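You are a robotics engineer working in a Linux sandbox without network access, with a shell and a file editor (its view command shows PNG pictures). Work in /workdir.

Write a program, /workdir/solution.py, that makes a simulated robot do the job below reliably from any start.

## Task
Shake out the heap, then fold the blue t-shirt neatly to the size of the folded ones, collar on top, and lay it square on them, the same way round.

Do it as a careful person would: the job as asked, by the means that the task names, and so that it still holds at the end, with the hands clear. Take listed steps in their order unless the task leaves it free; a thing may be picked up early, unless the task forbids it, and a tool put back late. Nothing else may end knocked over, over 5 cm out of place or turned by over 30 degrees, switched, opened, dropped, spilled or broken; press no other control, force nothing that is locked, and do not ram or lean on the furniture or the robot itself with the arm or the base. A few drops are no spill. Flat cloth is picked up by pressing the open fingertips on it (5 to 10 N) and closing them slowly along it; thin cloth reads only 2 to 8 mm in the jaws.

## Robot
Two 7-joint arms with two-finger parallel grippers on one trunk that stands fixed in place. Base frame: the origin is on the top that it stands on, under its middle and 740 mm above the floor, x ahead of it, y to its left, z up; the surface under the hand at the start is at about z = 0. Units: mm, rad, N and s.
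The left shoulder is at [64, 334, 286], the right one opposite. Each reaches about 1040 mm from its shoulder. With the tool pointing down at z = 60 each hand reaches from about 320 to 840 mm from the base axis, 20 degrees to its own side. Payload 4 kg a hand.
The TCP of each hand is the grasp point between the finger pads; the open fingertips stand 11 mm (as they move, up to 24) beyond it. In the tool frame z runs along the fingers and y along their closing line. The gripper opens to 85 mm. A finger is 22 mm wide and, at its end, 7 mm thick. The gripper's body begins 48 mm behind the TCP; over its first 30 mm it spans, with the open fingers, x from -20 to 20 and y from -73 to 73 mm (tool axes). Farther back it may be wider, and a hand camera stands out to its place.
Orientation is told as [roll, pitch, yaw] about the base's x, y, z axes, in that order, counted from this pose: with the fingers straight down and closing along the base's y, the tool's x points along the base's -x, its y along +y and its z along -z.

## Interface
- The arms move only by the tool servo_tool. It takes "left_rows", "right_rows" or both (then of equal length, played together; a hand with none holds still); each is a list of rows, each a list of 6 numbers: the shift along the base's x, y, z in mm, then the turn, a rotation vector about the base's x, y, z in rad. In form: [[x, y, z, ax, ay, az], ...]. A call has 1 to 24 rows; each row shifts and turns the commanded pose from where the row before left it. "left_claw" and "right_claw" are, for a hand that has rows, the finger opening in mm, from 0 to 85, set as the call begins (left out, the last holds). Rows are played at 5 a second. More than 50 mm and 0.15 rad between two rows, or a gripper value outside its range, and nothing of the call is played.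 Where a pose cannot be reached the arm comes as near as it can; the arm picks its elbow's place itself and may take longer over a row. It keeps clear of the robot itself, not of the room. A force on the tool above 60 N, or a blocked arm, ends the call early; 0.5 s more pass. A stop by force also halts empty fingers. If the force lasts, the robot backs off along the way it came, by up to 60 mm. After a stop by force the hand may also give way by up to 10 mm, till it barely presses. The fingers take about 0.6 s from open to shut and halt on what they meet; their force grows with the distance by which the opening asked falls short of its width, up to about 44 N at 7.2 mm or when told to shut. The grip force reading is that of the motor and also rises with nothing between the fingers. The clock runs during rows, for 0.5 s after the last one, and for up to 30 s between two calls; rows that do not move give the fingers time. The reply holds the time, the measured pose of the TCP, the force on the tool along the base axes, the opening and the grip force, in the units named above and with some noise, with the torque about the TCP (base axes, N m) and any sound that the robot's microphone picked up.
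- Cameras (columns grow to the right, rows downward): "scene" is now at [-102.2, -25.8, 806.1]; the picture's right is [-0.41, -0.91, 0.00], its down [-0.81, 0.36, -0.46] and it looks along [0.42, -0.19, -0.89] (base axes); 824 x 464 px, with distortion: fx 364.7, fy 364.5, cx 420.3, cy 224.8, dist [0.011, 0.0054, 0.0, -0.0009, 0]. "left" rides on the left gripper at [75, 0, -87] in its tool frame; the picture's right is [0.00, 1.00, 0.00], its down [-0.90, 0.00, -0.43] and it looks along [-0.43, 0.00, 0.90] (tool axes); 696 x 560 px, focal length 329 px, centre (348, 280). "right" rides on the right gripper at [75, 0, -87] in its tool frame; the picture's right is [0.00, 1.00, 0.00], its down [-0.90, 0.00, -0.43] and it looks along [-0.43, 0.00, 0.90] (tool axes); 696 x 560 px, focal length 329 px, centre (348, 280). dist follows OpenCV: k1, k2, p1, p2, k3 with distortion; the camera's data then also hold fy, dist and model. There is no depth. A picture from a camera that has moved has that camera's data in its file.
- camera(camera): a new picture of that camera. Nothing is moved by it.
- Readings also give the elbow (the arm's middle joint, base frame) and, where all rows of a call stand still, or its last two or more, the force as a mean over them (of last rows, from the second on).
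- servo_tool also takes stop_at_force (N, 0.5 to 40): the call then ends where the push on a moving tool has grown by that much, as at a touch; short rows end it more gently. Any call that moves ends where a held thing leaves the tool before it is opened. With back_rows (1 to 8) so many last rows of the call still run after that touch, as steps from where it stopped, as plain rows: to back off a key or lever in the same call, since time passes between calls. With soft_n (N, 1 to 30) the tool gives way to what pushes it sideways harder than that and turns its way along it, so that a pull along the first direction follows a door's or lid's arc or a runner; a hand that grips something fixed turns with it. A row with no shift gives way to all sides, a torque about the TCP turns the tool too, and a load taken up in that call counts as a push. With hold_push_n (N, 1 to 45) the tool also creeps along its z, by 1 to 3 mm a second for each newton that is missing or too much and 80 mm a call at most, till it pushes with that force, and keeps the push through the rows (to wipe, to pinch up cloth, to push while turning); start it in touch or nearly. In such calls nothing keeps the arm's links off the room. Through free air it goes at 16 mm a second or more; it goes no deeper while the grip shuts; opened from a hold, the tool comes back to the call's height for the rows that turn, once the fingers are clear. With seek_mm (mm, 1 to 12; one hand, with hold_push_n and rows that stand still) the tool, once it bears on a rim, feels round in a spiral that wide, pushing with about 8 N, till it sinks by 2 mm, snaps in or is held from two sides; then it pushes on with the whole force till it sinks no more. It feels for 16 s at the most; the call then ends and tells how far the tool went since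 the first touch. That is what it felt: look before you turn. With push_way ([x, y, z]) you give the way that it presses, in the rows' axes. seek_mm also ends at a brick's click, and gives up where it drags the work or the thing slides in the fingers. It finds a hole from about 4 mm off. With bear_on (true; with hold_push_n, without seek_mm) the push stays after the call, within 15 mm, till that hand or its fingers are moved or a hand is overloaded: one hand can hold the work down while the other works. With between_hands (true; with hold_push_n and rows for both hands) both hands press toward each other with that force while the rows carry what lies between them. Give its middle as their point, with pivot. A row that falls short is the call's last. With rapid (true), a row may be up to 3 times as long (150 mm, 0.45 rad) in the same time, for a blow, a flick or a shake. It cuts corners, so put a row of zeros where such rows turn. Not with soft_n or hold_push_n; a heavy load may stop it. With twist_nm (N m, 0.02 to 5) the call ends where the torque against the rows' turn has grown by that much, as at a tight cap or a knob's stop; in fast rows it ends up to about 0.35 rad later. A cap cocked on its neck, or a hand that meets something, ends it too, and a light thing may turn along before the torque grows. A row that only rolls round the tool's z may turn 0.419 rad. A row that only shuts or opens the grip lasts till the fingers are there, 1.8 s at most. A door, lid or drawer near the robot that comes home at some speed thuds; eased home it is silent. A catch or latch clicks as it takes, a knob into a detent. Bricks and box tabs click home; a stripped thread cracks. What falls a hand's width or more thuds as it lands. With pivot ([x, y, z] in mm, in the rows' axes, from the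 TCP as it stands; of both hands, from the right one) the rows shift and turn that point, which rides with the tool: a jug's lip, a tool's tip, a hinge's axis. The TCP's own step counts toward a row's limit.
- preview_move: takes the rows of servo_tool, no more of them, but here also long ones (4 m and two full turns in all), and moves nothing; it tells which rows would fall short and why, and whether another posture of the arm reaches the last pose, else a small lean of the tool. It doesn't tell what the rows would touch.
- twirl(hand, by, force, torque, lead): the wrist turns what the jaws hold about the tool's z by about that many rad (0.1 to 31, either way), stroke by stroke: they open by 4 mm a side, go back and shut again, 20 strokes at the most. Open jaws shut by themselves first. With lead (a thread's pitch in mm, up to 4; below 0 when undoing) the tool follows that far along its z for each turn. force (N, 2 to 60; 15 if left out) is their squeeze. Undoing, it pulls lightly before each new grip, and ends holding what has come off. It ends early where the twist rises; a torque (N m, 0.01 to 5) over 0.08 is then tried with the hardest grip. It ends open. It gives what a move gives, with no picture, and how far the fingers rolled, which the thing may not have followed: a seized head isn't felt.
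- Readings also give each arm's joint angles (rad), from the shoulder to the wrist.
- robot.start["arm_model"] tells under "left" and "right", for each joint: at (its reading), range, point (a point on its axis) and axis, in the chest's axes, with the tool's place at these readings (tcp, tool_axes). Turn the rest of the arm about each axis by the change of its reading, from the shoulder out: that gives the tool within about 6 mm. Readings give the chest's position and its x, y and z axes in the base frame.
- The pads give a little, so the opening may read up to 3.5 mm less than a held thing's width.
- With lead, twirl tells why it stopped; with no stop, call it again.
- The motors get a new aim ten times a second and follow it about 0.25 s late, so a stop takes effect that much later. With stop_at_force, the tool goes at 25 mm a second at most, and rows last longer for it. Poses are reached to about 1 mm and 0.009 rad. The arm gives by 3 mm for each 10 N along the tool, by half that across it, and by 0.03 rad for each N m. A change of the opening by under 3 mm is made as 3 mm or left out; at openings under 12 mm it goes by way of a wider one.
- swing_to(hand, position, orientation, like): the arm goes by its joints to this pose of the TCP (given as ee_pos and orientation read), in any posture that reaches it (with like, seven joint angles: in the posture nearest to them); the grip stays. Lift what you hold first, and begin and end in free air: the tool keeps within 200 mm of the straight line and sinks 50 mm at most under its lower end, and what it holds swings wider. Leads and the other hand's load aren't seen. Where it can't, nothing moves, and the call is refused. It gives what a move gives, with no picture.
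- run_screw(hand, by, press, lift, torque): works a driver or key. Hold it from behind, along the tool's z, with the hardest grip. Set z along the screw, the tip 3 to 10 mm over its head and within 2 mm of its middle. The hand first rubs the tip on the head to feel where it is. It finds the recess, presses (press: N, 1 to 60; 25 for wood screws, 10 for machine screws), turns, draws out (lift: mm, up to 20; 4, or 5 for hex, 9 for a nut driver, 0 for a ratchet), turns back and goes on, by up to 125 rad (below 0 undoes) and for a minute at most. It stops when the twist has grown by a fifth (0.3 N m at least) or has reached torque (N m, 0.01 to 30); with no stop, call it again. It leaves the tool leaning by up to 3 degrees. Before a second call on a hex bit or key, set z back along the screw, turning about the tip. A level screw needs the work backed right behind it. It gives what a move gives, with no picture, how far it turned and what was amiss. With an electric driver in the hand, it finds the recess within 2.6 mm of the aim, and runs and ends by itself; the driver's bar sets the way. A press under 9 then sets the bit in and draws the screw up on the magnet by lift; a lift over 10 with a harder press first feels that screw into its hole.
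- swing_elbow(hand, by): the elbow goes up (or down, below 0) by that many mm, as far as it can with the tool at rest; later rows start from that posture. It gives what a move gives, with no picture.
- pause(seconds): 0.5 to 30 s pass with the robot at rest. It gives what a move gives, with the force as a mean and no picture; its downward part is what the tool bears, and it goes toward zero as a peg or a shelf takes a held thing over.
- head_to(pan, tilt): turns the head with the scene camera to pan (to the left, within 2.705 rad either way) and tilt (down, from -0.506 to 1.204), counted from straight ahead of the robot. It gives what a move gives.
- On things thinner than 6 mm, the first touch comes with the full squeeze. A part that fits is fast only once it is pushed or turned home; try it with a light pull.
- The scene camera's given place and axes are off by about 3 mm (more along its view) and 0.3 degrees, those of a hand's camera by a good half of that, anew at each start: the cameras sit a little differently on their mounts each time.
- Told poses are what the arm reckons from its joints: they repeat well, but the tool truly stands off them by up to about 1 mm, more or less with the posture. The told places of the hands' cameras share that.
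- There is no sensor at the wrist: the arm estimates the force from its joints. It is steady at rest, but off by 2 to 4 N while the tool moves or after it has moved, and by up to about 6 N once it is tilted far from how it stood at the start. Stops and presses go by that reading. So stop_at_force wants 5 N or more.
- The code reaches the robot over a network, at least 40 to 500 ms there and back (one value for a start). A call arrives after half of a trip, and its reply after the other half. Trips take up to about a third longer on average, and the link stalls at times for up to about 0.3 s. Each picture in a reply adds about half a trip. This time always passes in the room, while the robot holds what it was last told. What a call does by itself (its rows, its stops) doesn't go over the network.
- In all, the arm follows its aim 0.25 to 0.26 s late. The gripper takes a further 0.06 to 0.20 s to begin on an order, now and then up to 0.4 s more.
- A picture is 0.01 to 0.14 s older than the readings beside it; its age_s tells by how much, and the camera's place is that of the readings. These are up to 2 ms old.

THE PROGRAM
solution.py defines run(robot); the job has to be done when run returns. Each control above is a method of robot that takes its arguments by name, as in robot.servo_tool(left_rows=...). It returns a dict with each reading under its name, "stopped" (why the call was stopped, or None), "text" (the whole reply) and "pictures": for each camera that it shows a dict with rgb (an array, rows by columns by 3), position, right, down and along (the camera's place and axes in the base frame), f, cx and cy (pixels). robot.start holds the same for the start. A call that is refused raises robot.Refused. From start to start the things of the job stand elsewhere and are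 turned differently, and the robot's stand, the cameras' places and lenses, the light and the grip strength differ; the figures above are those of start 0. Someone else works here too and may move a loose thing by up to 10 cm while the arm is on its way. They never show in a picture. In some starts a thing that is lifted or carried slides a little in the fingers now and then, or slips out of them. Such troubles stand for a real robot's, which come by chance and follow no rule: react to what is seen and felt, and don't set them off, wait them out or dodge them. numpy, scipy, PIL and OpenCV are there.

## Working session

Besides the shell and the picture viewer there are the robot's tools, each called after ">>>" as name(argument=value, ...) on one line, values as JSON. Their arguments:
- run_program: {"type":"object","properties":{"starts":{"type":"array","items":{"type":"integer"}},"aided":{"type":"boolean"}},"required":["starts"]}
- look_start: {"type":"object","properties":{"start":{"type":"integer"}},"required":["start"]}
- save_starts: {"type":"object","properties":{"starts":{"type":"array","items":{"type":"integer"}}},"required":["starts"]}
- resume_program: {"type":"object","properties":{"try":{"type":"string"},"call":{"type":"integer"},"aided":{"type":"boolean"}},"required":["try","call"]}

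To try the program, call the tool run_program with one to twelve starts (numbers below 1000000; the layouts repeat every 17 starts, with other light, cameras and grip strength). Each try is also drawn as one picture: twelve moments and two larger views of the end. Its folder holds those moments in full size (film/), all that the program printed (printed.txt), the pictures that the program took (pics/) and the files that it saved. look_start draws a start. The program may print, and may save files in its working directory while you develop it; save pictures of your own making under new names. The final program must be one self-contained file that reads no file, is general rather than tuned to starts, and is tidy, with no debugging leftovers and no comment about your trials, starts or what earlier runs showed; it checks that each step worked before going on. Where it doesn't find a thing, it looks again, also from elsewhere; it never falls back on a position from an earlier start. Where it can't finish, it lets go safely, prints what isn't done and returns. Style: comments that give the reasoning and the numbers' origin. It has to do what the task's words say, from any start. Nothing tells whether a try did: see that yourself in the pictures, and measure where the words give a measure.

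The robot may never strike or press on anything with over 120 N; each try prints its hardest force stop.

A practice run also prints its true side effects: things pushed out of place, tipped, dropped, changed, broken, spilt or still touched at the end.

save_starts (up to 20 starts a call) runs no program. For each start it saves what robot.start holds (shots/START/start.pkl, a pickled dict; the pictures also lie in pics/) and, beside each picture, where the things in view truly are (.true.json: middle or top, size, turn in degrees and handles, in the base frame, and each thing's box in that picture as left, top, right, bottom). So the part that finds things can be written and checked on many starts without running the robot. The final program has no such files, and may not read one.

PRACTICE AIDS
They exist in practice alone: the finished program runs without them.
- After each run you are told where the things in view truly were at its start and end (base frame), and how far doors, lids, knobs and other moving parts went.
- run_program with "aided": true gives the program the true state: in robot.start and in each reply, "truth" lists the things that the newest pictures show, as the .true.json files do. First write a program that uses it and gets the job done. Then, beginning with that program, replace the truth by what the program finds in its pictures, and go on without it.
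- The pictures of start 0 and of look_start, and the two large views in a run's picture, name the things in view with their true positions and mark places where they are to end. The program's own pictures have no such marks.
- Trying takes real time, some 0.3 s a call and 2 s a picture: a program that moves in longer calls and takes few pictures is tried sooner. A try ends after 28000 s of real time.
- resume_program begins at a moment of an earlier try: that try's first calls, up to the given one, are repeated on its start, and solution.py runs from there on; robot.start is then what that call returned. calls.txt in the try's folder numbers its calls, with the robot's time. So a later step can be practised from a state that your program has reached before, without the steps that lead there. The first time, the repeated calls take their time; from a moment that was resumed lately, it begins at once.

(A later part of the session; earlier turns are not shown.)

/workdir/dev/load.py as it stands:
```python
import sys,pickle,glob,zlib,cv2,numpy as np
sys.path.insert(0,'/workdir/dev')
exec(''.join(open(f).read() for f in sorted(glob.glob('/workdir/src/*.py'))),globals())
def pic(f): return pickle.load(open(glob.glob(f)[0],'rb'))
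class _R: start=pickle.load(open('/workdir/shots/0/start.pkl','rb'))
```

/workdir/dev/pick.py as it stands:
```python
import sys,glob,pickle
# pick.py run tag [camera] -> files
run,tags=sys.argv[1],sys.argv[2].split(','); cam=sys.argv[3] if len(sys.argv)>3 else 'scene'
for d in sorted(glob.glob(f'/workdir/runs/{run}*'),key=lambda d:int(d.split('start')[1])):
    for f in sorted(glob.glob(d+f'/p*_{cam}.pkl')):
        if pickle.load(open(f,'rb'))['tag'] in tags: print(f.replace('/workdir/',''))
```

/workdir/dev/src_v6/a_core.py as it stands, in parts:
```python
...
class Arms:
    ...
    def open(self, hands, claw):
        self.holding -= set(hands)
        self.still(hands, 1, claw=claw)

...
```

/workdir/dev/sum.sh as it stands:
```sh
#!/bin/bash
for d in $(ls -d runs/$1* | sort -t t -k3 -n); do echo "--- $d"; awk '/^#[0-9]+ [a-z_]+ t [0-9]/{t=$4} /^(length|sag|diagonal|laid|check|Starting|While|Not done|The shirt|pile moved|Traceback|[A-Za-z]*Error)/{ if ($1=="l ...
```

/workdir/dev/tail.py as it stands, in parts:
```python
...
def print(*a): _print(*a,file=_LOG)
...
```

```bash
cd /workdir && python3 dev/flips.py 027 028; dev/sum.sh 028
```

```text
027_start42 114 tip  93 neck 114 | span 366 ang -14.6 miss 10 38 66 u  78 v  54 | hand-neck [111. -47.] neck-hem 446 neck-tip 163 open 0.69 F
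027_start34 100 tip  89 neck 123 | span 364 ang  -5.8 miss  4 34 56 u 110 v  86 | hand-neck [ 99. -55.] neck-hem 432 neck-tip 179 open 0.71 B
027_start42 129 tip  87 neck 138 | span 366 ang  -5.7 miss  4 27 82 u 108 v  71 | hand-neck [115. -59.] neck-hem 447 neck-tip 133 open 0.72 B
027_start41 156 tip 113 neck 166 | span 366 ang   0.0 miss  6 28 23 u 149 v 107 | hand-neck [132. -73.] neck-hem 459 neck-tip 236 open 0.74 B
027_start38 120 tip  90 neck 146 | span 365 ang  -2.0 miss  3 50 84 u 129 v  85 | hand-neck [115. -31.] neck-hem 436 neck-tip 104 open 0.70 F
027_start36 179 tip  95 neck 155 | span 365 ang  -8.8 miss  3 20 83 u 105 v  87 | hand-neck [112. -76.] neck-hem 456 neck-tip 138 open 0.70 B
027_start45 108 tip 104 neck 168 | span 366 ang  -7.4 miss  5 10  9 u 132 v  70 | hand-neck [134. -71.] neck-hem 474 neck-tip 258 open 0.79 B
027_start36 119 tip  99 neck 170 | span 365 ang  -5.9 miss 12 11  0 u 126 v  64 | hand-neck [147. -74.] neck-hem 481 neck-tip 275 open 0.78 F
027_start43 102 tip  98 neck 177 | span 365 ang  -8.1 miss 13 15 31 u 120 v  60 | hand-neck [142. -69.] neck-hem 466 neck-tip 219 open 0.76 B
027_start39 102 tip  99 neck 178 | span 365 ang  -7.5 miss  5 13 24 u 155 v  76 | hand-neck [150. -83.] neck-hem 468 neck-tip 240 open 0.81 B
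027_start39  70 tip  90 neck 175 | span 366 ang   2.9 miss  7 17 25 u 153 v  91 | hand-neck [143. -60.] neck-hem 461 neck-tip 220 open 0.76 B
027_start36 210 tip  23 neck 119 | span 366 ang -12.0 miss  4 33 54 u  49 v  81 | hand-neck [ 69. -70.] neck-hem 456 neck-tip 148 open 0.67 F
027_start38  90 tip  83 neck 185 | span 366 ang  -2.0 miss  3 10 37 u 162 v  66 | hand-neck [159. -67.] neck-hem 491 neck-tip 234 open 0.81 F
027_start36  87 tip  80 neck 189 | span 364 ang  -8.9 miss 12 23  7 u 142 v  54 | hand-neck [139. -40.] neck-hem 452 neck-tip 263 open 0.79 F
027_start34  70 tip  87 neck 196 | span 365 ang   1.9 miss  5 37 18 u 176 v 102 | hand-neck [159. -64.] neck-hem 448 neck-tip 258 open 0.80 B
027_start36 102 tip  78 neck 188 | span 364 ang  -8.7 miss  2 15 24 u 146 v  81 | hand-neck [163. -92.] neck-hem 470 neck-tip 253 open 0.82 B
027_start42  99 tip  54 neck 174 | span 366 ang  -8.5 miss  4 41 39 u 120 v  83 | hand-neck [158. -27.] neck-hem 400 neck-tip 178 open 0.77 B
027_start34 115 tip  55 neck 179 | span 364 ang  -8.9 miss  7 36 58 u 106 v  60 | hand-neck [143. -32.] neck-hem 436 neck-tip 177 open 0.75 F
027_start38  70 tip  79 neck 204 | span 366 ang  -8.2 miss  8 20  7 u 140 v  76 | hand-neck [159. -87.] neck-hem 472 neck-tip 255 open 0.81 B
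027_start40  70 tip  65 neck 190 | span 366 ang  -0.5 miss  5 12 34 u 195 v  76 | hand-neck [184. -73.] neck-hem 503 neck-tip 223 open 0.88 F
027_start43 119 tip  52 neck 179 | span 367 ang  -3.1 miss  3 19 14 u 155 v  74 | hand-neck [185. -68.] neck-hem 463 neck-tip 256 open 0.79 F
027_start43  87 tip  64 neck 193 | span 365 ang  -3.9 miss  3 18 27 u 159 v  82 | hand-neck [148. -85.] neck-hem 489 neck-tip 272 open 0.82 F
027_start38 105 tip  54 neck 189 | span 366 ang  -4.9 miss  2 35 52 u 150 v  87 | hand-neck [153. -69.] neck-hem 455 neck-tip 227 open 0.77 B
027_start36  70 tip  69 neck 211 | span 364 ang  -9.8 miss  5 13  0 u 137 v  65 | hand-neck [168. -84.] neck-hem 475 neck-tip 264 open 0.84 B
027_start45  70 tip  62 neck 213 | span 366 ang   5.6 miss  6 17 47 u 199 v 108 | hand-neck [189. -68.] neck-hem 476 neck-tip 197 open 0.84 B
027_start45  93 tip  51 neck 204 | span 367 ang  -8.9 miss  7 15 17 u 134 v  68 | hand-neck [163. -85.] neck-hem 476 neck-tip 260 open 0.82 F
027_start41 185 tip  52 neck 205 | span 365 ang  -9.0 miss 12 19  9 u 134 v  64 | hand-neck [170. -69.] neck-hem 457 neck-tip 233 open 0.78 B
027_start35  85 tip  55 neck 221 | span 367 ang  -0.9 miss  2  6 17 u 189 v  78 | hand-neck [190. -74.] neck-hem 485 neck-tip 252 open 0.86 B
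027_start42  84 tip  50 neck 217 | span 366 ang   4.4 miss  2 42 38 u 209 v  96 | hand-neck [197. -22.] neck-hem 441 neck-tip 216 open 0.82 F
027_start35  70 tip  47 neck 217 | span 366 ang  -1.2 miss  3  6  3 u 190 v  74 | hand-neck [182. -71.] neck-hem 497 neck-tip 276 open 0.90 F
027_start44 156 tip  54 neck 225 | span 368 ang  -6.8 miss  7 15  0 u 150 v  62 | hand-neck [173. -80.] neck-hem 478 neck-tip 265 open 0.85 B
027_start34  85 tip  44 neck 217 | span 364 ang  -5.9 miss  6 49  4 u 148 v  67 | hand-neck [178.  -2.] neck-hem 407 neck-tip 207 open 0.78 F
027_start43  70 tip  49 neck 233 | span 365 ang  -7.2 miss  8 19  0 u 164 v  80 | hand-neck [189. -93.] neck-hem 467 neck-tip 248 open 0.84 B
027_start40  85 tip  31 neck 221 | span 366 ang  -2.1 miss  3  4 18 u 171 v  83 | hand-neck [182. -77.] neck-hem 479 neck-tip 259 open 0.86 B
027_start41 170 tip  24 neck 217 | span 366 ang  -3.4 miss  6  6 20 u 185 v  71 | hand-neck [184. -72.] neck-hem 486 neck-tip 229 open 0.85 F
027_start39  87 tip  28 neck 231 | span 365 ang  -5.2 miss  7 14  0 u 158 v  63 | hand-neck [205. -72.] neck-hem 475 neck-tip 273 open 0.86 F
028_start48 128 tip 138 neck 137 | span 387 ang -11.5 miss  5 11 41 u 113 v  59 | hand-neck [ 96. -73.] neck-hem 490 neck-tip 209 open 0.77 F
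028_start50 144 tip 116 neck 148 | span 391 ang -12.1 miss  3  9 51 u  98 v  61 | hand-neck [106. -80.] neck-hem 474 neck-tip 195 open 0.78 B
028_start51 111 tip  91 neck 188 | span 396 ang -19.6 miss  7 12 15 u  85 v  37 | hand-neck [148. -72.] neck-hem 460 neck-tip 192 open 0.80 B
028_start48  92 tip  70 neck 178 | span 374 ang  -5.2 miss  4  8  0 u 165 v  71 | hand-neck [156. -82.] neck-hem 493 neck-tip 283 open 0.86 F
028_start50 123 tip  80 neck 187 | span 374 ang -16.1 miss 17 16  6 u 106 v  39 | hand-neck [145. -75.] neck-hem 475 neck-tip 263 open 0.81 F
028_start47  95 tip  78 neck 199 | span 371 ang  -3.2 miss  5  7 60 u 150 v  74 | hand-neck [162. -69.] neck-hem 470 neck-tip 199 open 0.78 B
028_start51  92 tip  71 neck 196 | span 393 ang -11.7 miss  7 12  0 u 140 v  55 | hand-neck [152. -78.] neck-hem 481 neck-tip 278 open 0.87 F
028_start47  71 tip  65 neck 198 | span 380 ang  -4.7 miss  2 16 21 u 178 v  70 | hand-neck [162. -71.] neck-hem 492 neck-tip 270 open 0.87 F
028_start58  90 tip  57 neck 211 | span 380 ang  -1.9 miss  2  4  0 u 171 v  76 | hand-neck [178. -74.] neck-hem 491 neck-tip 273 open 0.88 B
028_start48 108 tip  59 neck 223 | span 391 ang -15.7 miss  9 11  0 u 109 v  35 | hand-neck [188. -80.] neck-hem 465 neck-tip 272 open 0.86 B
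028_start48 147 tip  11 neck 198 | span 379 ang -18.3 miss  6 16 13 u  88 v  47 | hand-neck [158. -76.] neck-hem 452 neck-tip 179 open 0.79 B
028_start59  89 tip  39 neck 228 | span 378 ang   2.1 miss  1  5  0 u 193 v  92 | hand-neck [197. -75.] neck-hem 490 neck-tip 267 open 0.89 B
028_start61 157 tip  42 neck 234 | span 364 ang  -0.0 miss  6  6  4 u 191 v  77 | hand-neck [194. -76.] neck-hem 500 neck-tip 264 open 0.90 F
028_start48  71 tip  41 neck 237 | span 386 ang  -4.2 miss  6 17  0 u 174 v  48 | hand-neck [220. -45.] neck-hem 465 neck-tip 239 open 0.86 B
028_start55  71 tip  41 neck 239 | span 392 ang   0.7 miss  2  7  5 u 197 v  74 | hand-neck [194. -66.] neck-hem 494 neck-tip 261 open 0.90 B
028_start59  71 tip  36 neck 234 | span 382 ang   4.5 miss  1  4  8 u 206 v  86 | hand-neck [214. -63.] neck-hem 495 neck-tip 262 open 0.91 F
028_start58  71 tip  38 neck 243 | span 387 ang   1.7 miss  2 11  3 u 204 v  68 | hand-neck [219. -58.] neck-hem 500 neck-tip 263 open 0.91 F
028_start53  71 tip  36 neck 244 | span 400 ang  -1.9 miss  3  7  1 u 201 v  64 | hand-neck [204. -61.] neck-hem 486 neck-tip 253 open 0.90 B
028_start51  71 tip  26 neck 251 | span 393 ang  -5.0 miss  8 16  0 u 165 v  51 | hand-neck [224. -57.] neck-hem 469 neck-tip 233 open 0.89 B
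028_start54 113 tip  17 neck 265 | span 388 ang   0.5 miss  2 11  0 u 197 v  58 | hand-neck [234. -48.] neck-hem 475 neck-tip 260 open 0.89 B
028_start46 120 tip  23 neck 273 | span 384 ang   4.3 miss  3  7 30 u 213 v  78 | hand-neck [237. -54.] neck-hem 480 neck-tip 183 open 0.89 B
--- runs/028_start46
L351 L441 [98.2] diagonal 1 1 [ 400.3 -349.6] 151 70176.0
L504 L483 [194.5] diagonal 1 -1 [269. -8.5] 39 107880.0
s6@355 s6@355 [223.0] laid [393.5 59.5] 10.7 print 9024.0 [ 1. 10. 2.] grips [([202. , 106.4]), ([ 88.9, 447. ])]
s26@363 s18@374 s16@383 [265.4] laid [393.4 54.9] 4.3 print 0.0 [ 3. 7. 30.] grips [([212.7, 77.6]), ([135.8, 456.8])]
[267.0] laid [422.6 53. ] 1.2 print 0.0 [ 3. 5. 27.] grips [([216.4, 79.9]), ([134.1, 458.2])]
[389.9] check over [12.1 -6.3 14. 0.5] print off [ -5.5 -22.9] 8136.0
[393.0] The shirt lies folded on the pile.
--- runs/028_start47
L294 L504 [102.5] diagonal 0 -1 [268.7 -48.4] 47 106052.0
s0@355 s0@355 [129.8] laid [451.4 94.4] -1.3 print 0.0 [ 5. 10. 0.] grips [([164.8, 94.1]), ([124.1, 449.1])]
s16@366 s8@373 s3@380 [162.4] laid [443.1 80.2] -4.7 print 9052.0 [ 2. 16. 21.] grips [([177.5, 69.7]), ([160.5, 452.5])]
s0@370 s0@370 [203.8] laid [467.9 80.3] -3.2 print 0.0 [ 5. 7. 60.] grips [([149.7, 74.4]), ([120.9, 447.6])]
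s0@370 s0@370 [226.9] laid [459.4 80.7] -0.9 print 0.0 [ 3. 7. 21.] grips [([155.9, 81.9]), ([113. , 452.1])]
[229.1] laid [500.2 82.1] -2.5 print 0.0 [ 4. 10. 6.] grips [([147.7, 76.7]), ([116.2, 448.2])]
[343.1] check over [-8. 12. 6. 0.] print off [-19.6 -50.2] 4652.0
[345.2] Starting again: the shirt does not lie square on the pile.
--- runs/028_start48
L273 L480 [107.3] diagonal 1 -1 [267.5 -16.4] 50 107128.0
s0@355 s0@355 [135.1] laid [424.7 77.5] 2.3 print 9200.0 [2. 5. 0.] grips [([183.7, 90.7]), ([122. , 442.1])]
s14@372 s10@380 s5@386 [172.8] laid [442.4 55. ] -4.2 print 0.0 [ 6. 17. 0.] grips [([174.1, 47.9]), ([154.2, 437. ])]
[174.4] laid [456.1 62.5] -1.4 print 0.0 [ 5. 18. 0.] grips [([173.3, 51.8]), ([150.9, 441.4])]
s6@375 s6@375 [208.9] laid [454.3 79.6] -5.2 print 8052.0 [4. 8. 0.] grips [([164.8, 71.2]), ([150.1, 447.6])]
s9@384 s6@390 s8@390 [246.0] laid [517.1 58.8] -15.7 print 0.0 [ 9. 11. 0.] grips [([109.1, 35.4]), ([167.4, 425.7])]
[248.1] laid [679.5 68.7] -16.3 print 0.0 [14. 36. 0.] grips [([35.3, 36. ]), ([126.9, 417.4])]
s18@372 s12@381 s7@388 [283.1] laid [513.9 75.4] -11.5 print 7024.0 [ 5. 11. 41.] grips [([113.4, 59.4]), ([141.1, 449. ])]
s4@378 s6@378 [319.3] laid [544.1 68.1] -18.3 print 0.0 [ 6. 16. 13.] grips [([88. , 47.3]), ([159.8, 422.7])]
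[322.2] laid [726.2 152.4] -1.3 print 0.0 [20. 99. 81.] grips [([ 8.2, 132.4]), ([-12.1, 506.8])]
s5@378 s5@378 [331.8] Starting again: the shirt would not lie flat.
--- runs/028_start49
L351 L501 [92.0] diagonal 1 1 [ 403.1 -366. ] 149 67840.0
L522 L456 [161.9] Starting again: the cloth left the right hand.
[165.3] While putting the shirt down: the left hand fell short of [ 354. -150. 140.].
L288 L483 [248.2] diagonal 2 1 [ 326.2 -361.1] 139 105716.0
[266.0] Starting again: the shirt would not lie flat.
--- runs/028_start50
L309 L474 [91.8] diagonal 1 -1 [343.2 -48.2] 43 78276.0
[109.6] Starting again: a move was stopped: stopped in row 16 (left hand): the held thing left the tool; the commanded pose is now the measured one.
[110.5] While putting the shirt down: the cloth left the left hand.
L240 L480 [196.1] diagonal 1 -1 [296. -52.6] 46 89256.0
s0@355 s0@355 [223.9] laid [455.2 89.3] -1.9 print 0.0 [ 4. 18. 0.] grips [([165.9, 110.2]), ([128.4, 465.4])]
s0@375 s0@375 [258.1] laid [526.1 40.4] -16.1 print 7720.0 [17. 16. 6.] grips [([105.6, 39.4]), ([163.3, 411.7])]
s30@371 s10@384 s0@390 [306.7] laid [532.7 54.6] -12.1 print 0.0 [ 3. 9. 51.] grips [([98. , 61.1]), ([133.1, 453.4])]
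s7@390 s7@390 [329.0] laid [551.8 56.9] -13.7 print 0.0 [25. 17. 0.] grips [([81.4, 65.2]), ([127.5, 455.8])]
s9@390 s1@397 s1@397 [339.7] Starting again: the shirt would not lie flat.
--- runs/028_start51
L270 L486 [98.1] diagonal 1 -1 [250.5 -0.4] 52 113980.0
s0@355 s0@355 [123.6] laid [416.9 77.4] 5.2 print 9208.0 [2. 6. 0.] grips [([189.5, 100.9]), ([108.6, 449.2])]
s15@378 s9@386 s7@393 [156.9] laid [454.9 60.7] -5.0 print 0.0 [ 8. 16. 0.] grips [([165.3, 51.3]), ([150.7, 447. ])]
[157.9] laid [480.7 71.1] -2.4 print 0.0 [ 6. 14. 0.] grips [([162.8, 55.3]), ([142.4, 451.9])]
s33@372 s14@386 s4@393 [188.7] laid [488.1 76.8] -11.7 print 6004.0 [ 7. 12. 0.] grips [([140.1, 54.6]), ([169.8, 449.8])]
s21@381 s8@390 s3@396 [219.1] laid [546.6 59. ] -19.6 print 0.0 [ 7. 12. 15.] grips [([84.9, 37.3]), ([171.3, 427.5])]
[220.7] laid [778.2 96.8] -12.2 print 0.0 [ 7. 99. 0.] grips [([-28.8, 82.9]), ([ 37.7, 465.6])]
[227.5] Starting again: the shirt is not seen.
--- runs/028_start53
L249 L483 [99.9] diagonal 1 -1 [267.3 -12.2] 42 115332.0
s0@355 s0@355 [129.2] laid [411.5 82.8] 4.3 print 9452.0 [7. 3. 0.] grips [([191.8, 101.3]), ([115.8, 452.6])]
s15@384 s11@392 s8@399 [163.9] laid [409.9 67. ] -1.9 print 0.0 [3. 7. 1.] grips [([201. , 64.3]), ([166.8, 465.8])]
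[165.7] laid [422.3 68.2] -0.1 print 0.0 [3. 7. 0.] grips [([198.2, 64.3]), ([165.5, 466. ])]
[286.4] check over [10.7 7.4 6.7 2.9] print off [-21.5 -33.4] 4500.0
[288.6] The shirt lies folded on the pile.
--- runs/028_start54
L261 L468 [86.9] diagonal 1 -1 [340.5 83.3] 40 61000.0
L507 L456 [155.1] diagonal 0 -1 [289.1 37.4] 42 80320.0
s0@355 s0@355 [180.1] laid [376.9 111.5] 10.3 print 9400.0 [ 3. 10. 0.] grips [([195. , 106.6]), ([ 83.7, 447.7])]
s16@371 s13@379 s11@386 [213.5] laid [390.1 98.3] 0.5 print 0.0 [ 2. 11. 0.] grips [([197. , 58.4]), ([145. , 445.5])]
[214.5] laid [390.1 98.2] 0.6 print 0.0 [ 2. 10. 0.] grips [([200.4, 59.7]), ([144.7, 446.6])]
[312.9] check over [14. -0. 14. 10.] print off [ 2.6 -21.8] 8204.0
[319.1] The shirt lies folded on the pile.
--- runs/028_start55
L270 L483 [95.8] diagonal 0 -1 [263.1 -18.7] 44 116412.0
s0@355 s0@355 [123.8] laid [408.6 69.9] 6.7 print 9656.0 [2. 3. 0.] grips [([193.1, 98.5]), ([105.1, 444.4])]
s13@378 s8@385 s6@392 [160.1] laid [415.3 66.6] 0.7 print 0.0 [2. 7. 5.] grips [([197.1, 73.9]), ([142.5, 465.2])]
[161.3] laid [422.9 66.4] -0.1 print 0.0 [3. 6. 3.] grips [([196.7, 73.4]), ([141.9, 464.6])]
[208.0] Starting again: a move was stopped: stopped in row 19 (left hand): the force on the tool passed its limit at 60 N (the readings are from after the stop); the comm
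--- runs/028_start58
L306 L483 [97.6] diagonal 0 -1 [336.5 25.7] 37 86356.0
s0@355 s0@355 [128.8] laid [439.1 88.3] 6.3 print 0.0 [4. 8. 0.] grips [([165.6, 111.1]), ([ 79.7, 457.1])]
s14@374 s12@381 s10@388 [164.7] laid [412. 58.8] 1.7 print 9512.0 [ 2. 11. 3.] grips [([203.7, 68.4]), ([142.3, 453.8])]
s13@374 s5@381 s5@381 [200.0] laid [449.6 78.4] -1.9 print 0.0 [2. 4. 0.] grips [([170.7, 76.1]), ([134.5, 457.9])]
[201.2] laid [470.9 82.9] -1.6 print 0.0 [2. 5. 0.] grips [([167.2, 76.8]), ([129.8, 457.8])]
[313.4] check over [4.3 9.1 3.1 2.9] print off [ -7.9 -23.3] 8448.0
[315.7] The shirt lies folded on the pile.
--- runs/028_start59
L309 L492 [98.5] diagonal 1 -1 [332.3 5.9] 41 87628.0
s0@355 s0@355 [125.6] laid [385.7 128.9] 19.8 print 0.0 [ 3. 71. 18.] grips [([172.2, 202.4]), ([ 6.5, 519.8])]
s12@373 s3@380 s12@380 [161.3] laid [403.7 66.8] 4.5 print 8968.0 [1. 4. 8.] grips [([206.2, 85.6]), ([128.5, 462.6])]
s7@376 s7@376 [196.1] laid [418.8 82.2] 2.1 print 0.0 [1. 5. 0.] grips [([193.4, 92.1]), ([131.2, 467.8])]
[198.2] laid [435.8 80.6] 0.7 print 0.0 [1. 5. 0.] grips [([191.2, 92.5]), ([131.7, 467.2])]
[308.9] check over [-6.7 0.6 -3.3 7.5] print off [ -0.6 -12.3] 8104.0
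[311.3] The shirt lies folded on the pile.
--- runs/028_start61
L438 L468 [95.0] diagonal 1 1 [ 303.9 -344.1] 140 85444.0
L507 L492 [185.4] diagonal 2 -1 [235.9 18.5] 54 90268.0
L513 L471 [260.3] diagonal 1 -1 [297.9 0.8] 40 76476.0
s0@355 s0@355 [290.0] laid [398. 94.] 5.0 print 0.0 [6. 6. 0.] grips [([182.1, 99.3]), ([101.8, 448.1])]
s0@363 s0@363 [322.0] laid [397.7 88.5] -0.0 print 8916.0 [6. 6. 4.] grips [([191.1, 76.7]), ([141.4, 439.6])]
s0@363 s0@363 [329.8] Starting again: the shirt would not lie flat.
```

```bash
cd /workdir && F=$(python3 - <<'P'
exec(open('dev/fake.py').read())
import glob
out=[]
for d in sorted(glob.glob('runs/028*')):
  P={int(f.split('/p')[-1][:3]):f for f in glob.glob(d+'/p*_scene.pkl')}
  for sf in sorted(glob.glob(d+'/s*_hold_side.st')):
    n=int(sf.split('/s')[-1][:3]); f=P[max(k for k in P if k<=n)]
    if pic(f)['tag']=='take_near_side': out.append(f)
print(' '.join(out))
P
); echo $F | wc -w; BOX=100,560,-400,170 Z=2 GAIN=1.5 python3 dev/top.py /tmp/a.png 5 1.5 $F
```

```text
21
```

View /tmp/a.png

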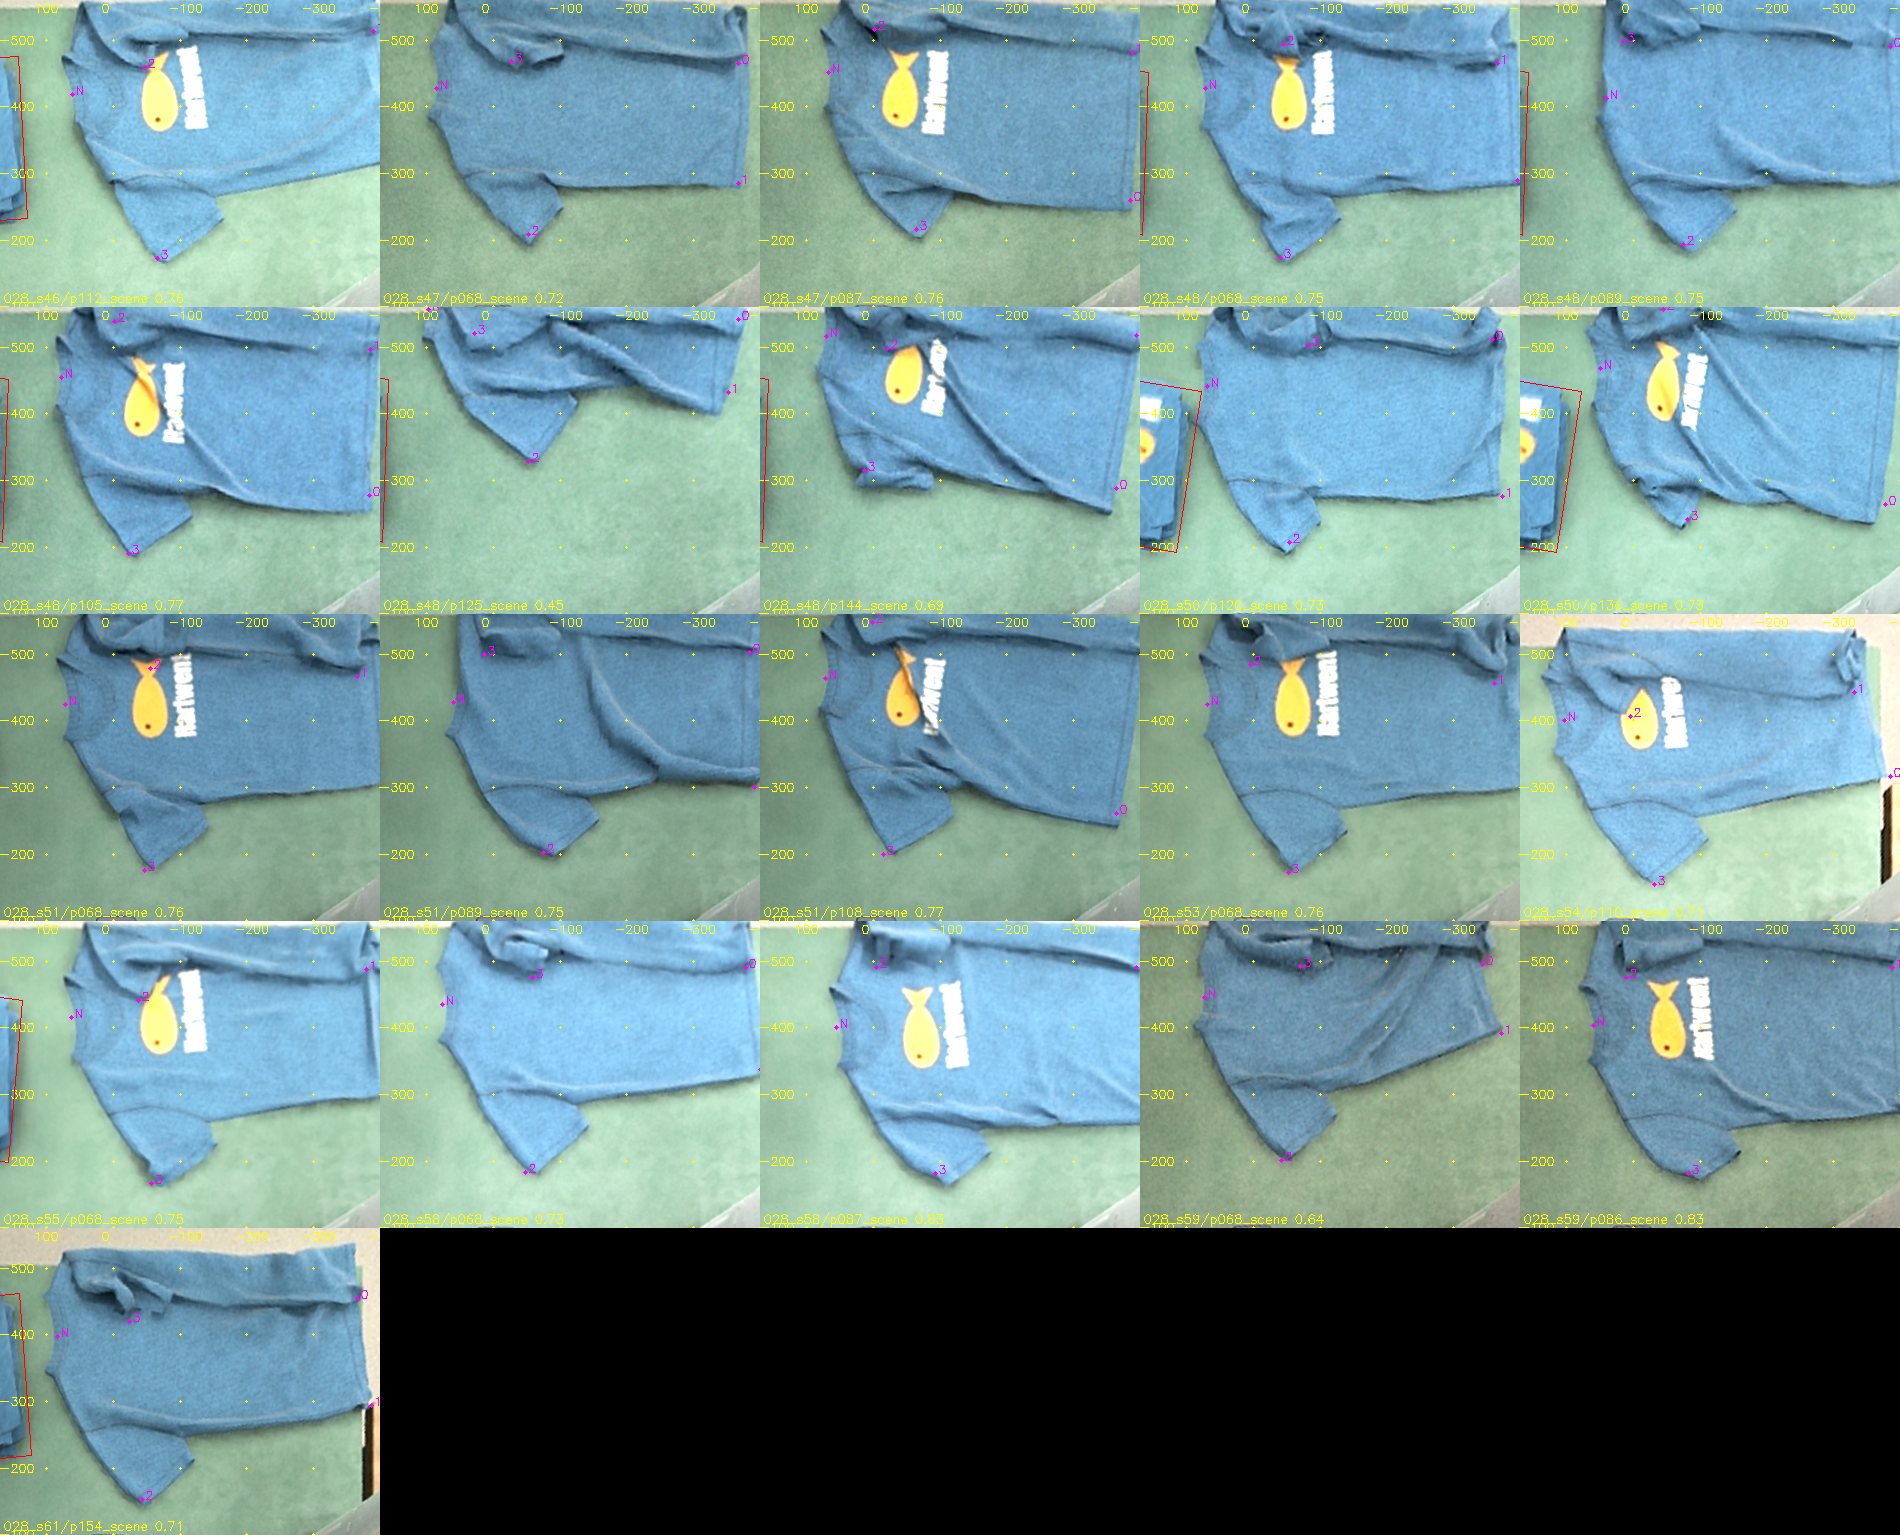

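```bash
cd /workdir && grep -E '^(==|      l |Starting|While|diagonal|length)' runs/028_start49/log.txt | sed 's/F \[[^]]*\]//' | awk '{print}' | sed -n 1,125p | cut -c1-130
```

```text
== survey @0 []
      l [469.8, 338.3, 352.9]  op 85.2 0.1 [-0.6, 0.3, -0.5, 1.4, -0.2, 1.5, 1.7]
== measure_pile @6 []
      l [424.0, 342.2, 341.4]  op 85.2 0.0 [-0.6, 0.2, -0.5, 1.6, -0.1, 1.4, 1.7]
      l [323.1, 342.1, 341.2]  op 85.2 0.0 [-0.7, -0.1, -0.4, 1.8, -0.2, 1.4, 1.9]
== pick_up @10 []
      l [495.4, 273.6, 420.0]  op 85.2 0.1 [-0.9, 0.6, -0.4, 1.8, -1.2, 1.6, 2.3]
== take_lowest @17 ['right', 10]
      l [537.9, 172.4, 445.9]  op 85.2 0.0 [-0.6, 0.7, -0.5, 1.4, -1.1, 1.7, 2.1]
      l [397.2, 172.1, 447.7]  op 85.2 0.0 [-0.7, 0.4, -0.5, 1.8, -1.1, 1.7, 2.2]
      l [431.2, 84.1, 428.8]  op 85.2 0.1 [-0.5, 0.7, -0.6, 1.7, -1.1, 1.6, 2.3]
      l [393.2, -42.8, 502.1]  op 85.2 0.1 [-0.3, 0.5, -0.7, 1.7, -1.4, 1.4, 2.2]
      l [394.0, -43.5, 501.9]  op 4.0 5.2 [-0.3, 0.5, -0.7, 1.7, -1.4, 1.4, 2.2]
length 351.70841484226565
== hand_over @28 ['right', np.float64(351.70841484226565)]
      l [395.1, 45.7, 625.4]  op 4.0 5.2 [-0.6, -0.1, -0.5, 1.7, -1.4, 1.5, 1.6]
      l [389.5, -19.0, 859.9]  op 4.0 5.5 [-0.6, -0.0, -0.9, 0.8, -0.9, 1.2, 0.6]
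      l [389.1, -18.6, 860.0]  op 4.0 5.3 [-0.6, -0.1, -0.8, 0.8, -0.9, 1.2, 0.6]
== take_lowest @33 ['left', 10]
length 501.70841484226565
== lay_diagonal @43 [np.float64(479.70841484226565)]
      l [419.7, 96.6, 498.8]  op 4.0 5.4 [-0.6, 0.2, -0.6, 1.5, -0.9, 1.5, 1.6]
      l [419.6, 96.1, 499.2]  op 4.0 5.3 [-0.6, 0.1, -0.6, 1.5, -0.9, 1.5, 1.6]
      l [468.9, 90.6, 79.8]  op 4.0 5.7 [-0.2, 0.8, -0.5, 2.0, -0.6, 0.4, 1.9]
      l [468.9, 90.7, 79.8]  op 50.9 0.1 [-0.2, 0.8, -0.5, 2.0, -0.6, 0.4, 1.9]
      l [469.0, 91.2, 209.6]  op 50.4 0.0 [-0.2, 0.5, -0.5, 1.8, -0.5, 0.8, 1.7]
      l [469.9, 338.3, 352.5]  op 50.4 0.1 [-0.6, 0.3, -0.5, 1.4, -0.2, 1.5, 1.7]
== take_sleeve @49 []
diagonal 1.8829563 1 [ 403.1 -366. ] 149.8139631585717 67840.0
      l [422.4, -77.0, 273.7]  op 50.4 0.0 [1.0, 0.6, 0.3, 1.1, -0.1, 1.4, -0.9]
      l [274.5, -173.5, 28.8]  op 31.6 0.0 [1.3, 0.8, 0.3, 1.6, -0.6, 0.7, -1.9]
      l [275.2, -174.1, 27.5]  op 31.9 0.5 [1.3, 0.8, 0.3, 1.6, -0.6, 0.7, -1.9]
      l [275.9, -174.7, 28.4]  op 3.1 2.5 [1.3, 0.8, 0.3, 1.6, -0.6, 0.7, -1.9]
      l [273.8, -173.1, 150.5]  op 1.9 21.8 [1.4, 0.6, 0.4, 1.5, -0.5, 1.0, -2.0]
      l [421.2, -176.4, 319.5]  op 1.9 21.6 [1.0, 0.8, 0.2, 0.6, -0.1, 1.7, -0.9]
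      l [390.0, -19.4, 856.5]  op 1.9 21.7 [1.1, -0.1, 0.6, 0.9, -0.6, 1.1, 0.5]
      l [389.2, -18.2, 856.4]  op 1.9 22.1 [1.1, -0.1, 0.6, 0.9, -0.6, 1.1, 0.5]
== take_lowest @61 ['left', 10]
length 522.7084148422657
== hand_over @72 ['left', np.float64(522.7084148422657)]
      l [392.2, 208.3, 585.9]  op 1.9 21.7 [1.2, -0.6, 1.0, 1.7, -0.5, 1.2, 1.1]
      l [392.3, 208.4, 586.8]  op 85.2 0.0 [1.2, -0.6, 1.0, 1.7, -0.5, 1.2, 1.1]
      l [365.0, 265.3, 612.7]  op 85.2 0.1 [0.9, -0.6, 0.8, 1.7, -0.4, 1.2, 1.0]
      l [495.4, 273.7, 416.0]  op 85.2 0.1 [1.8, -1.3, 1.5, 1.8, -0.3, 0.9, 1.6]
== take_lowest @77 ['right', 10]
      l [540.4, 172.3, 347.7]  op 85.2 0.0 [2.3, -1.3, 1.7, 1.4, -0.2, 1.3, 1.6]
      l [401.4, 172.4, 344.9]  op 85.2 0.1 [2.0, -1.4, 1.6, 1.9, -0.2, 1.0, 1.7]
      l [447.3, 47.5, 320.9]  op 85.2 0.0 [2.4, -1.5, 1.7, 1.8, -0.2, 0.9, 1.8]
      l [422.9, 29.9, 394.4]  op 85.2 0.0 [2.4, -1.3, 1.6, 1.8, -0.3, 0.8, 1.7]
      l [422.7, 29.3, 393.7]  op 2.9 5.4 [2.4, -1.3, 1.6, 1.8, -0.3, 0.8, 1.7]
length 456.70841484226565
== lay_diagonal @87 [np.float64(434.70841484226565)]
      l [420.3, 74.2, 495.3]  op 2.9 4.8 [2.0, -0.5, 1.4, 1.6, -0.3, 1.1, 1.2]
Starting again: the cloth left the right hand.
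== put_down @88 []
      l [420.8, 74.9, 491.4]  op 2.9 5.4 [2.0, -0.5, 1.4, 1.6, -0.3, 1.1, 1.2]
      l [361.1, -115.0, 494.7]  op 2.9 5.0 [3.1, -0.5, 1.6, 1.2, 0.4, 1.4, 0.3]
While putting the shirt down: the left hand fell short of [ 354. -150.  140.].
      l [360.9, -115.1, 494.7]  op 50.4 0.1 [3.1, -0.5, 1.6, 1.2, 0.4, 1.4, 0.3]
      l [360.9, -115.1, 494.7]  op 50.4 0.1 [3.1, -0.5, 1.6, 1.2, 0.4, 1.4, 0.3]
      l [470.6, 338.0, 352.2]  op 50.4 0.1 [-0.6, 0.3, -0.5, 1.4, -0.2, 1.5, 1.7]
== pick_up @95 []
      l [495.2, 273.5, 420.3]  op 50.4 0.0 [-1.0, 0.7, -0.6, 1.8, -1.1, 1.5, 2.3]
== take_lowest @103 ['right', 10]
      l [535.0, 174.4, 543.2]  op 85.2 0.1 [-0.7, 0.6, -0.7, 1.4, -1.2, 1.6, 1.9]
      l [394.5, 173.1, 548.5]  op 85.2 0.1 [-1.1, 0.2, -0.7, 1.8, -1.2, 1.7, 2.0]
      l [518.2, 86.8, 488.6]  op 85.2 0.0 [-0.5, 0.8, -0.8, 1.4, -1.1, 1.5, 2.0]
      l [481.1, -33.9, 564.7]  op 85.2 0.1 [-0.3, 0.7, -0.8, 1.3, -1.2, 1.4, 1.8]
      l [481.6, -33.6, 565.2]  op 1.9 22.1 [-0.3, 0.7, -0.8, 1.3, -1.2, 1.4, 1.8]
length 288.7084148422657
== hand_over @114 ['right', np.float64(288.7084148422657)]
      l [395.7, 32.3, 624.5]  op 1.9 22.0 [-0.8, -0.1, -0.7, 1.7, -1.4, 1.5, 1.6]
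      l [388.5, -19.7, 859.5]  op 1.9 21.7 [-1.1, -0.1, -1.1, 0.8, -1.1, 1.3, 0.7]
      l [388.4, -19.6, 859.2]  op 1.9 21.6 [-1.0, -0.1, -1.1, 0.8, -1.1, 1.3, 0.6]
== take_lowest @119 ['left', 10]
length 483.70841484226565
== lay_diagonal @129 [np.float64(461.70841484226565)]
      l [419.8, 87.6, 498.6]  op 1.9 22.0 [-0.8, 0.2, -0.9, 1.5, -0.8, 1.4, 1.5]
      l [419.7, 87.6, 499.0]  op 1.9 22.4 [-0.8, 0.2, -0.9, 1.5, -0.8, 1.4, 1.6]
      l [468.9, 82.3, 79.7]  op 1.9 21.5 [-0.3, 0.8, -0.7, 1.9, -0.3, 0.4, 1.7]
      l [468.9, 82.3, 79.7]  op 49.6 0.1 [-0.3, 0.8, -0.7, 1.9, -0.3, 0.4, 1.7]
      l [469.0, 82.3, 210.4]  op 49.6 0.2 [-0.3, 0.5, -0.7, 1.8, -0.4, 0.7, 1.6]
      l [470.1, 338.4, 352.8]  op 49.6 0.1 [-0.6, 0.3, -0.5, 1.4, -0.2, 1.5, 1.7]
== take_sleeve @135 []
diagonal 2.4374597 1 [ 326.2 -361.1] 139.37577656023947 105716.0
      l [381.5, -51.8, 273.5]  op 49.6 0.1 [1.0, 0.5, 0.2, 1.3, -0.1, 1.3, -1.0]
      l [234.1, -148.1, 28.8]  op 31.6 0.1 [1.3, 0.8, 0.2, 1.8, -0.5, 0.6, -1.9]
      l [233.9, -148.6, 26.7]  op 31.9 1.2 [1.3, 0.8, 0.2, 1.8, -0.5, 0.6, -1.9]
      l [233.8, -148.7, 27.8]  op 4.8 4.2 [1.3, 0.8, 0.2, 1.8, -0.5, 0.6, -1.9]
      l [233.7, -147.4, 149.7]  op 2.4 21.4 [1.4, 0.6, 0.4, 1.7, -0.4, 0.9, -2.1]
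      l [382.3, -150.9, 319.4]  op 2.4 22.1 [1.0, 0.7, 0.2, 0.8, -0.1, 1.6, -0.9]
Starting again: the shirt would not lie flat.
== put_down @143 []
      l [382.5, -150.4, 314.5]  op 2.4 21.8 [1.0, 0.7, 0.2, 0.9, -0.1, 1.6, -0.9]
      l [353.3, -47.3, 156.5]  op 2.4 21.6 [0.3, 0.5, -0.5, 2.0, -0.6, 0.4, 1.4]
      l [353.7, -47.5, 156.0]  op 49.6 0.0 [0.3, 0.5, -0.5, 2.0, -0.6, 0.4, 1.4]
      l [352.9, -47.7, 265.7]  op 49.6 0.1 [0.3, 0.3, -0.4, 1.9, -0.5, 0.7, 1.2]
      l [470.0, 338.0, 352.1]  op 49.6 0.2 [-0.6, 0.3, -0.5, 1.4, -0.2, 1.5, 1.7]
```

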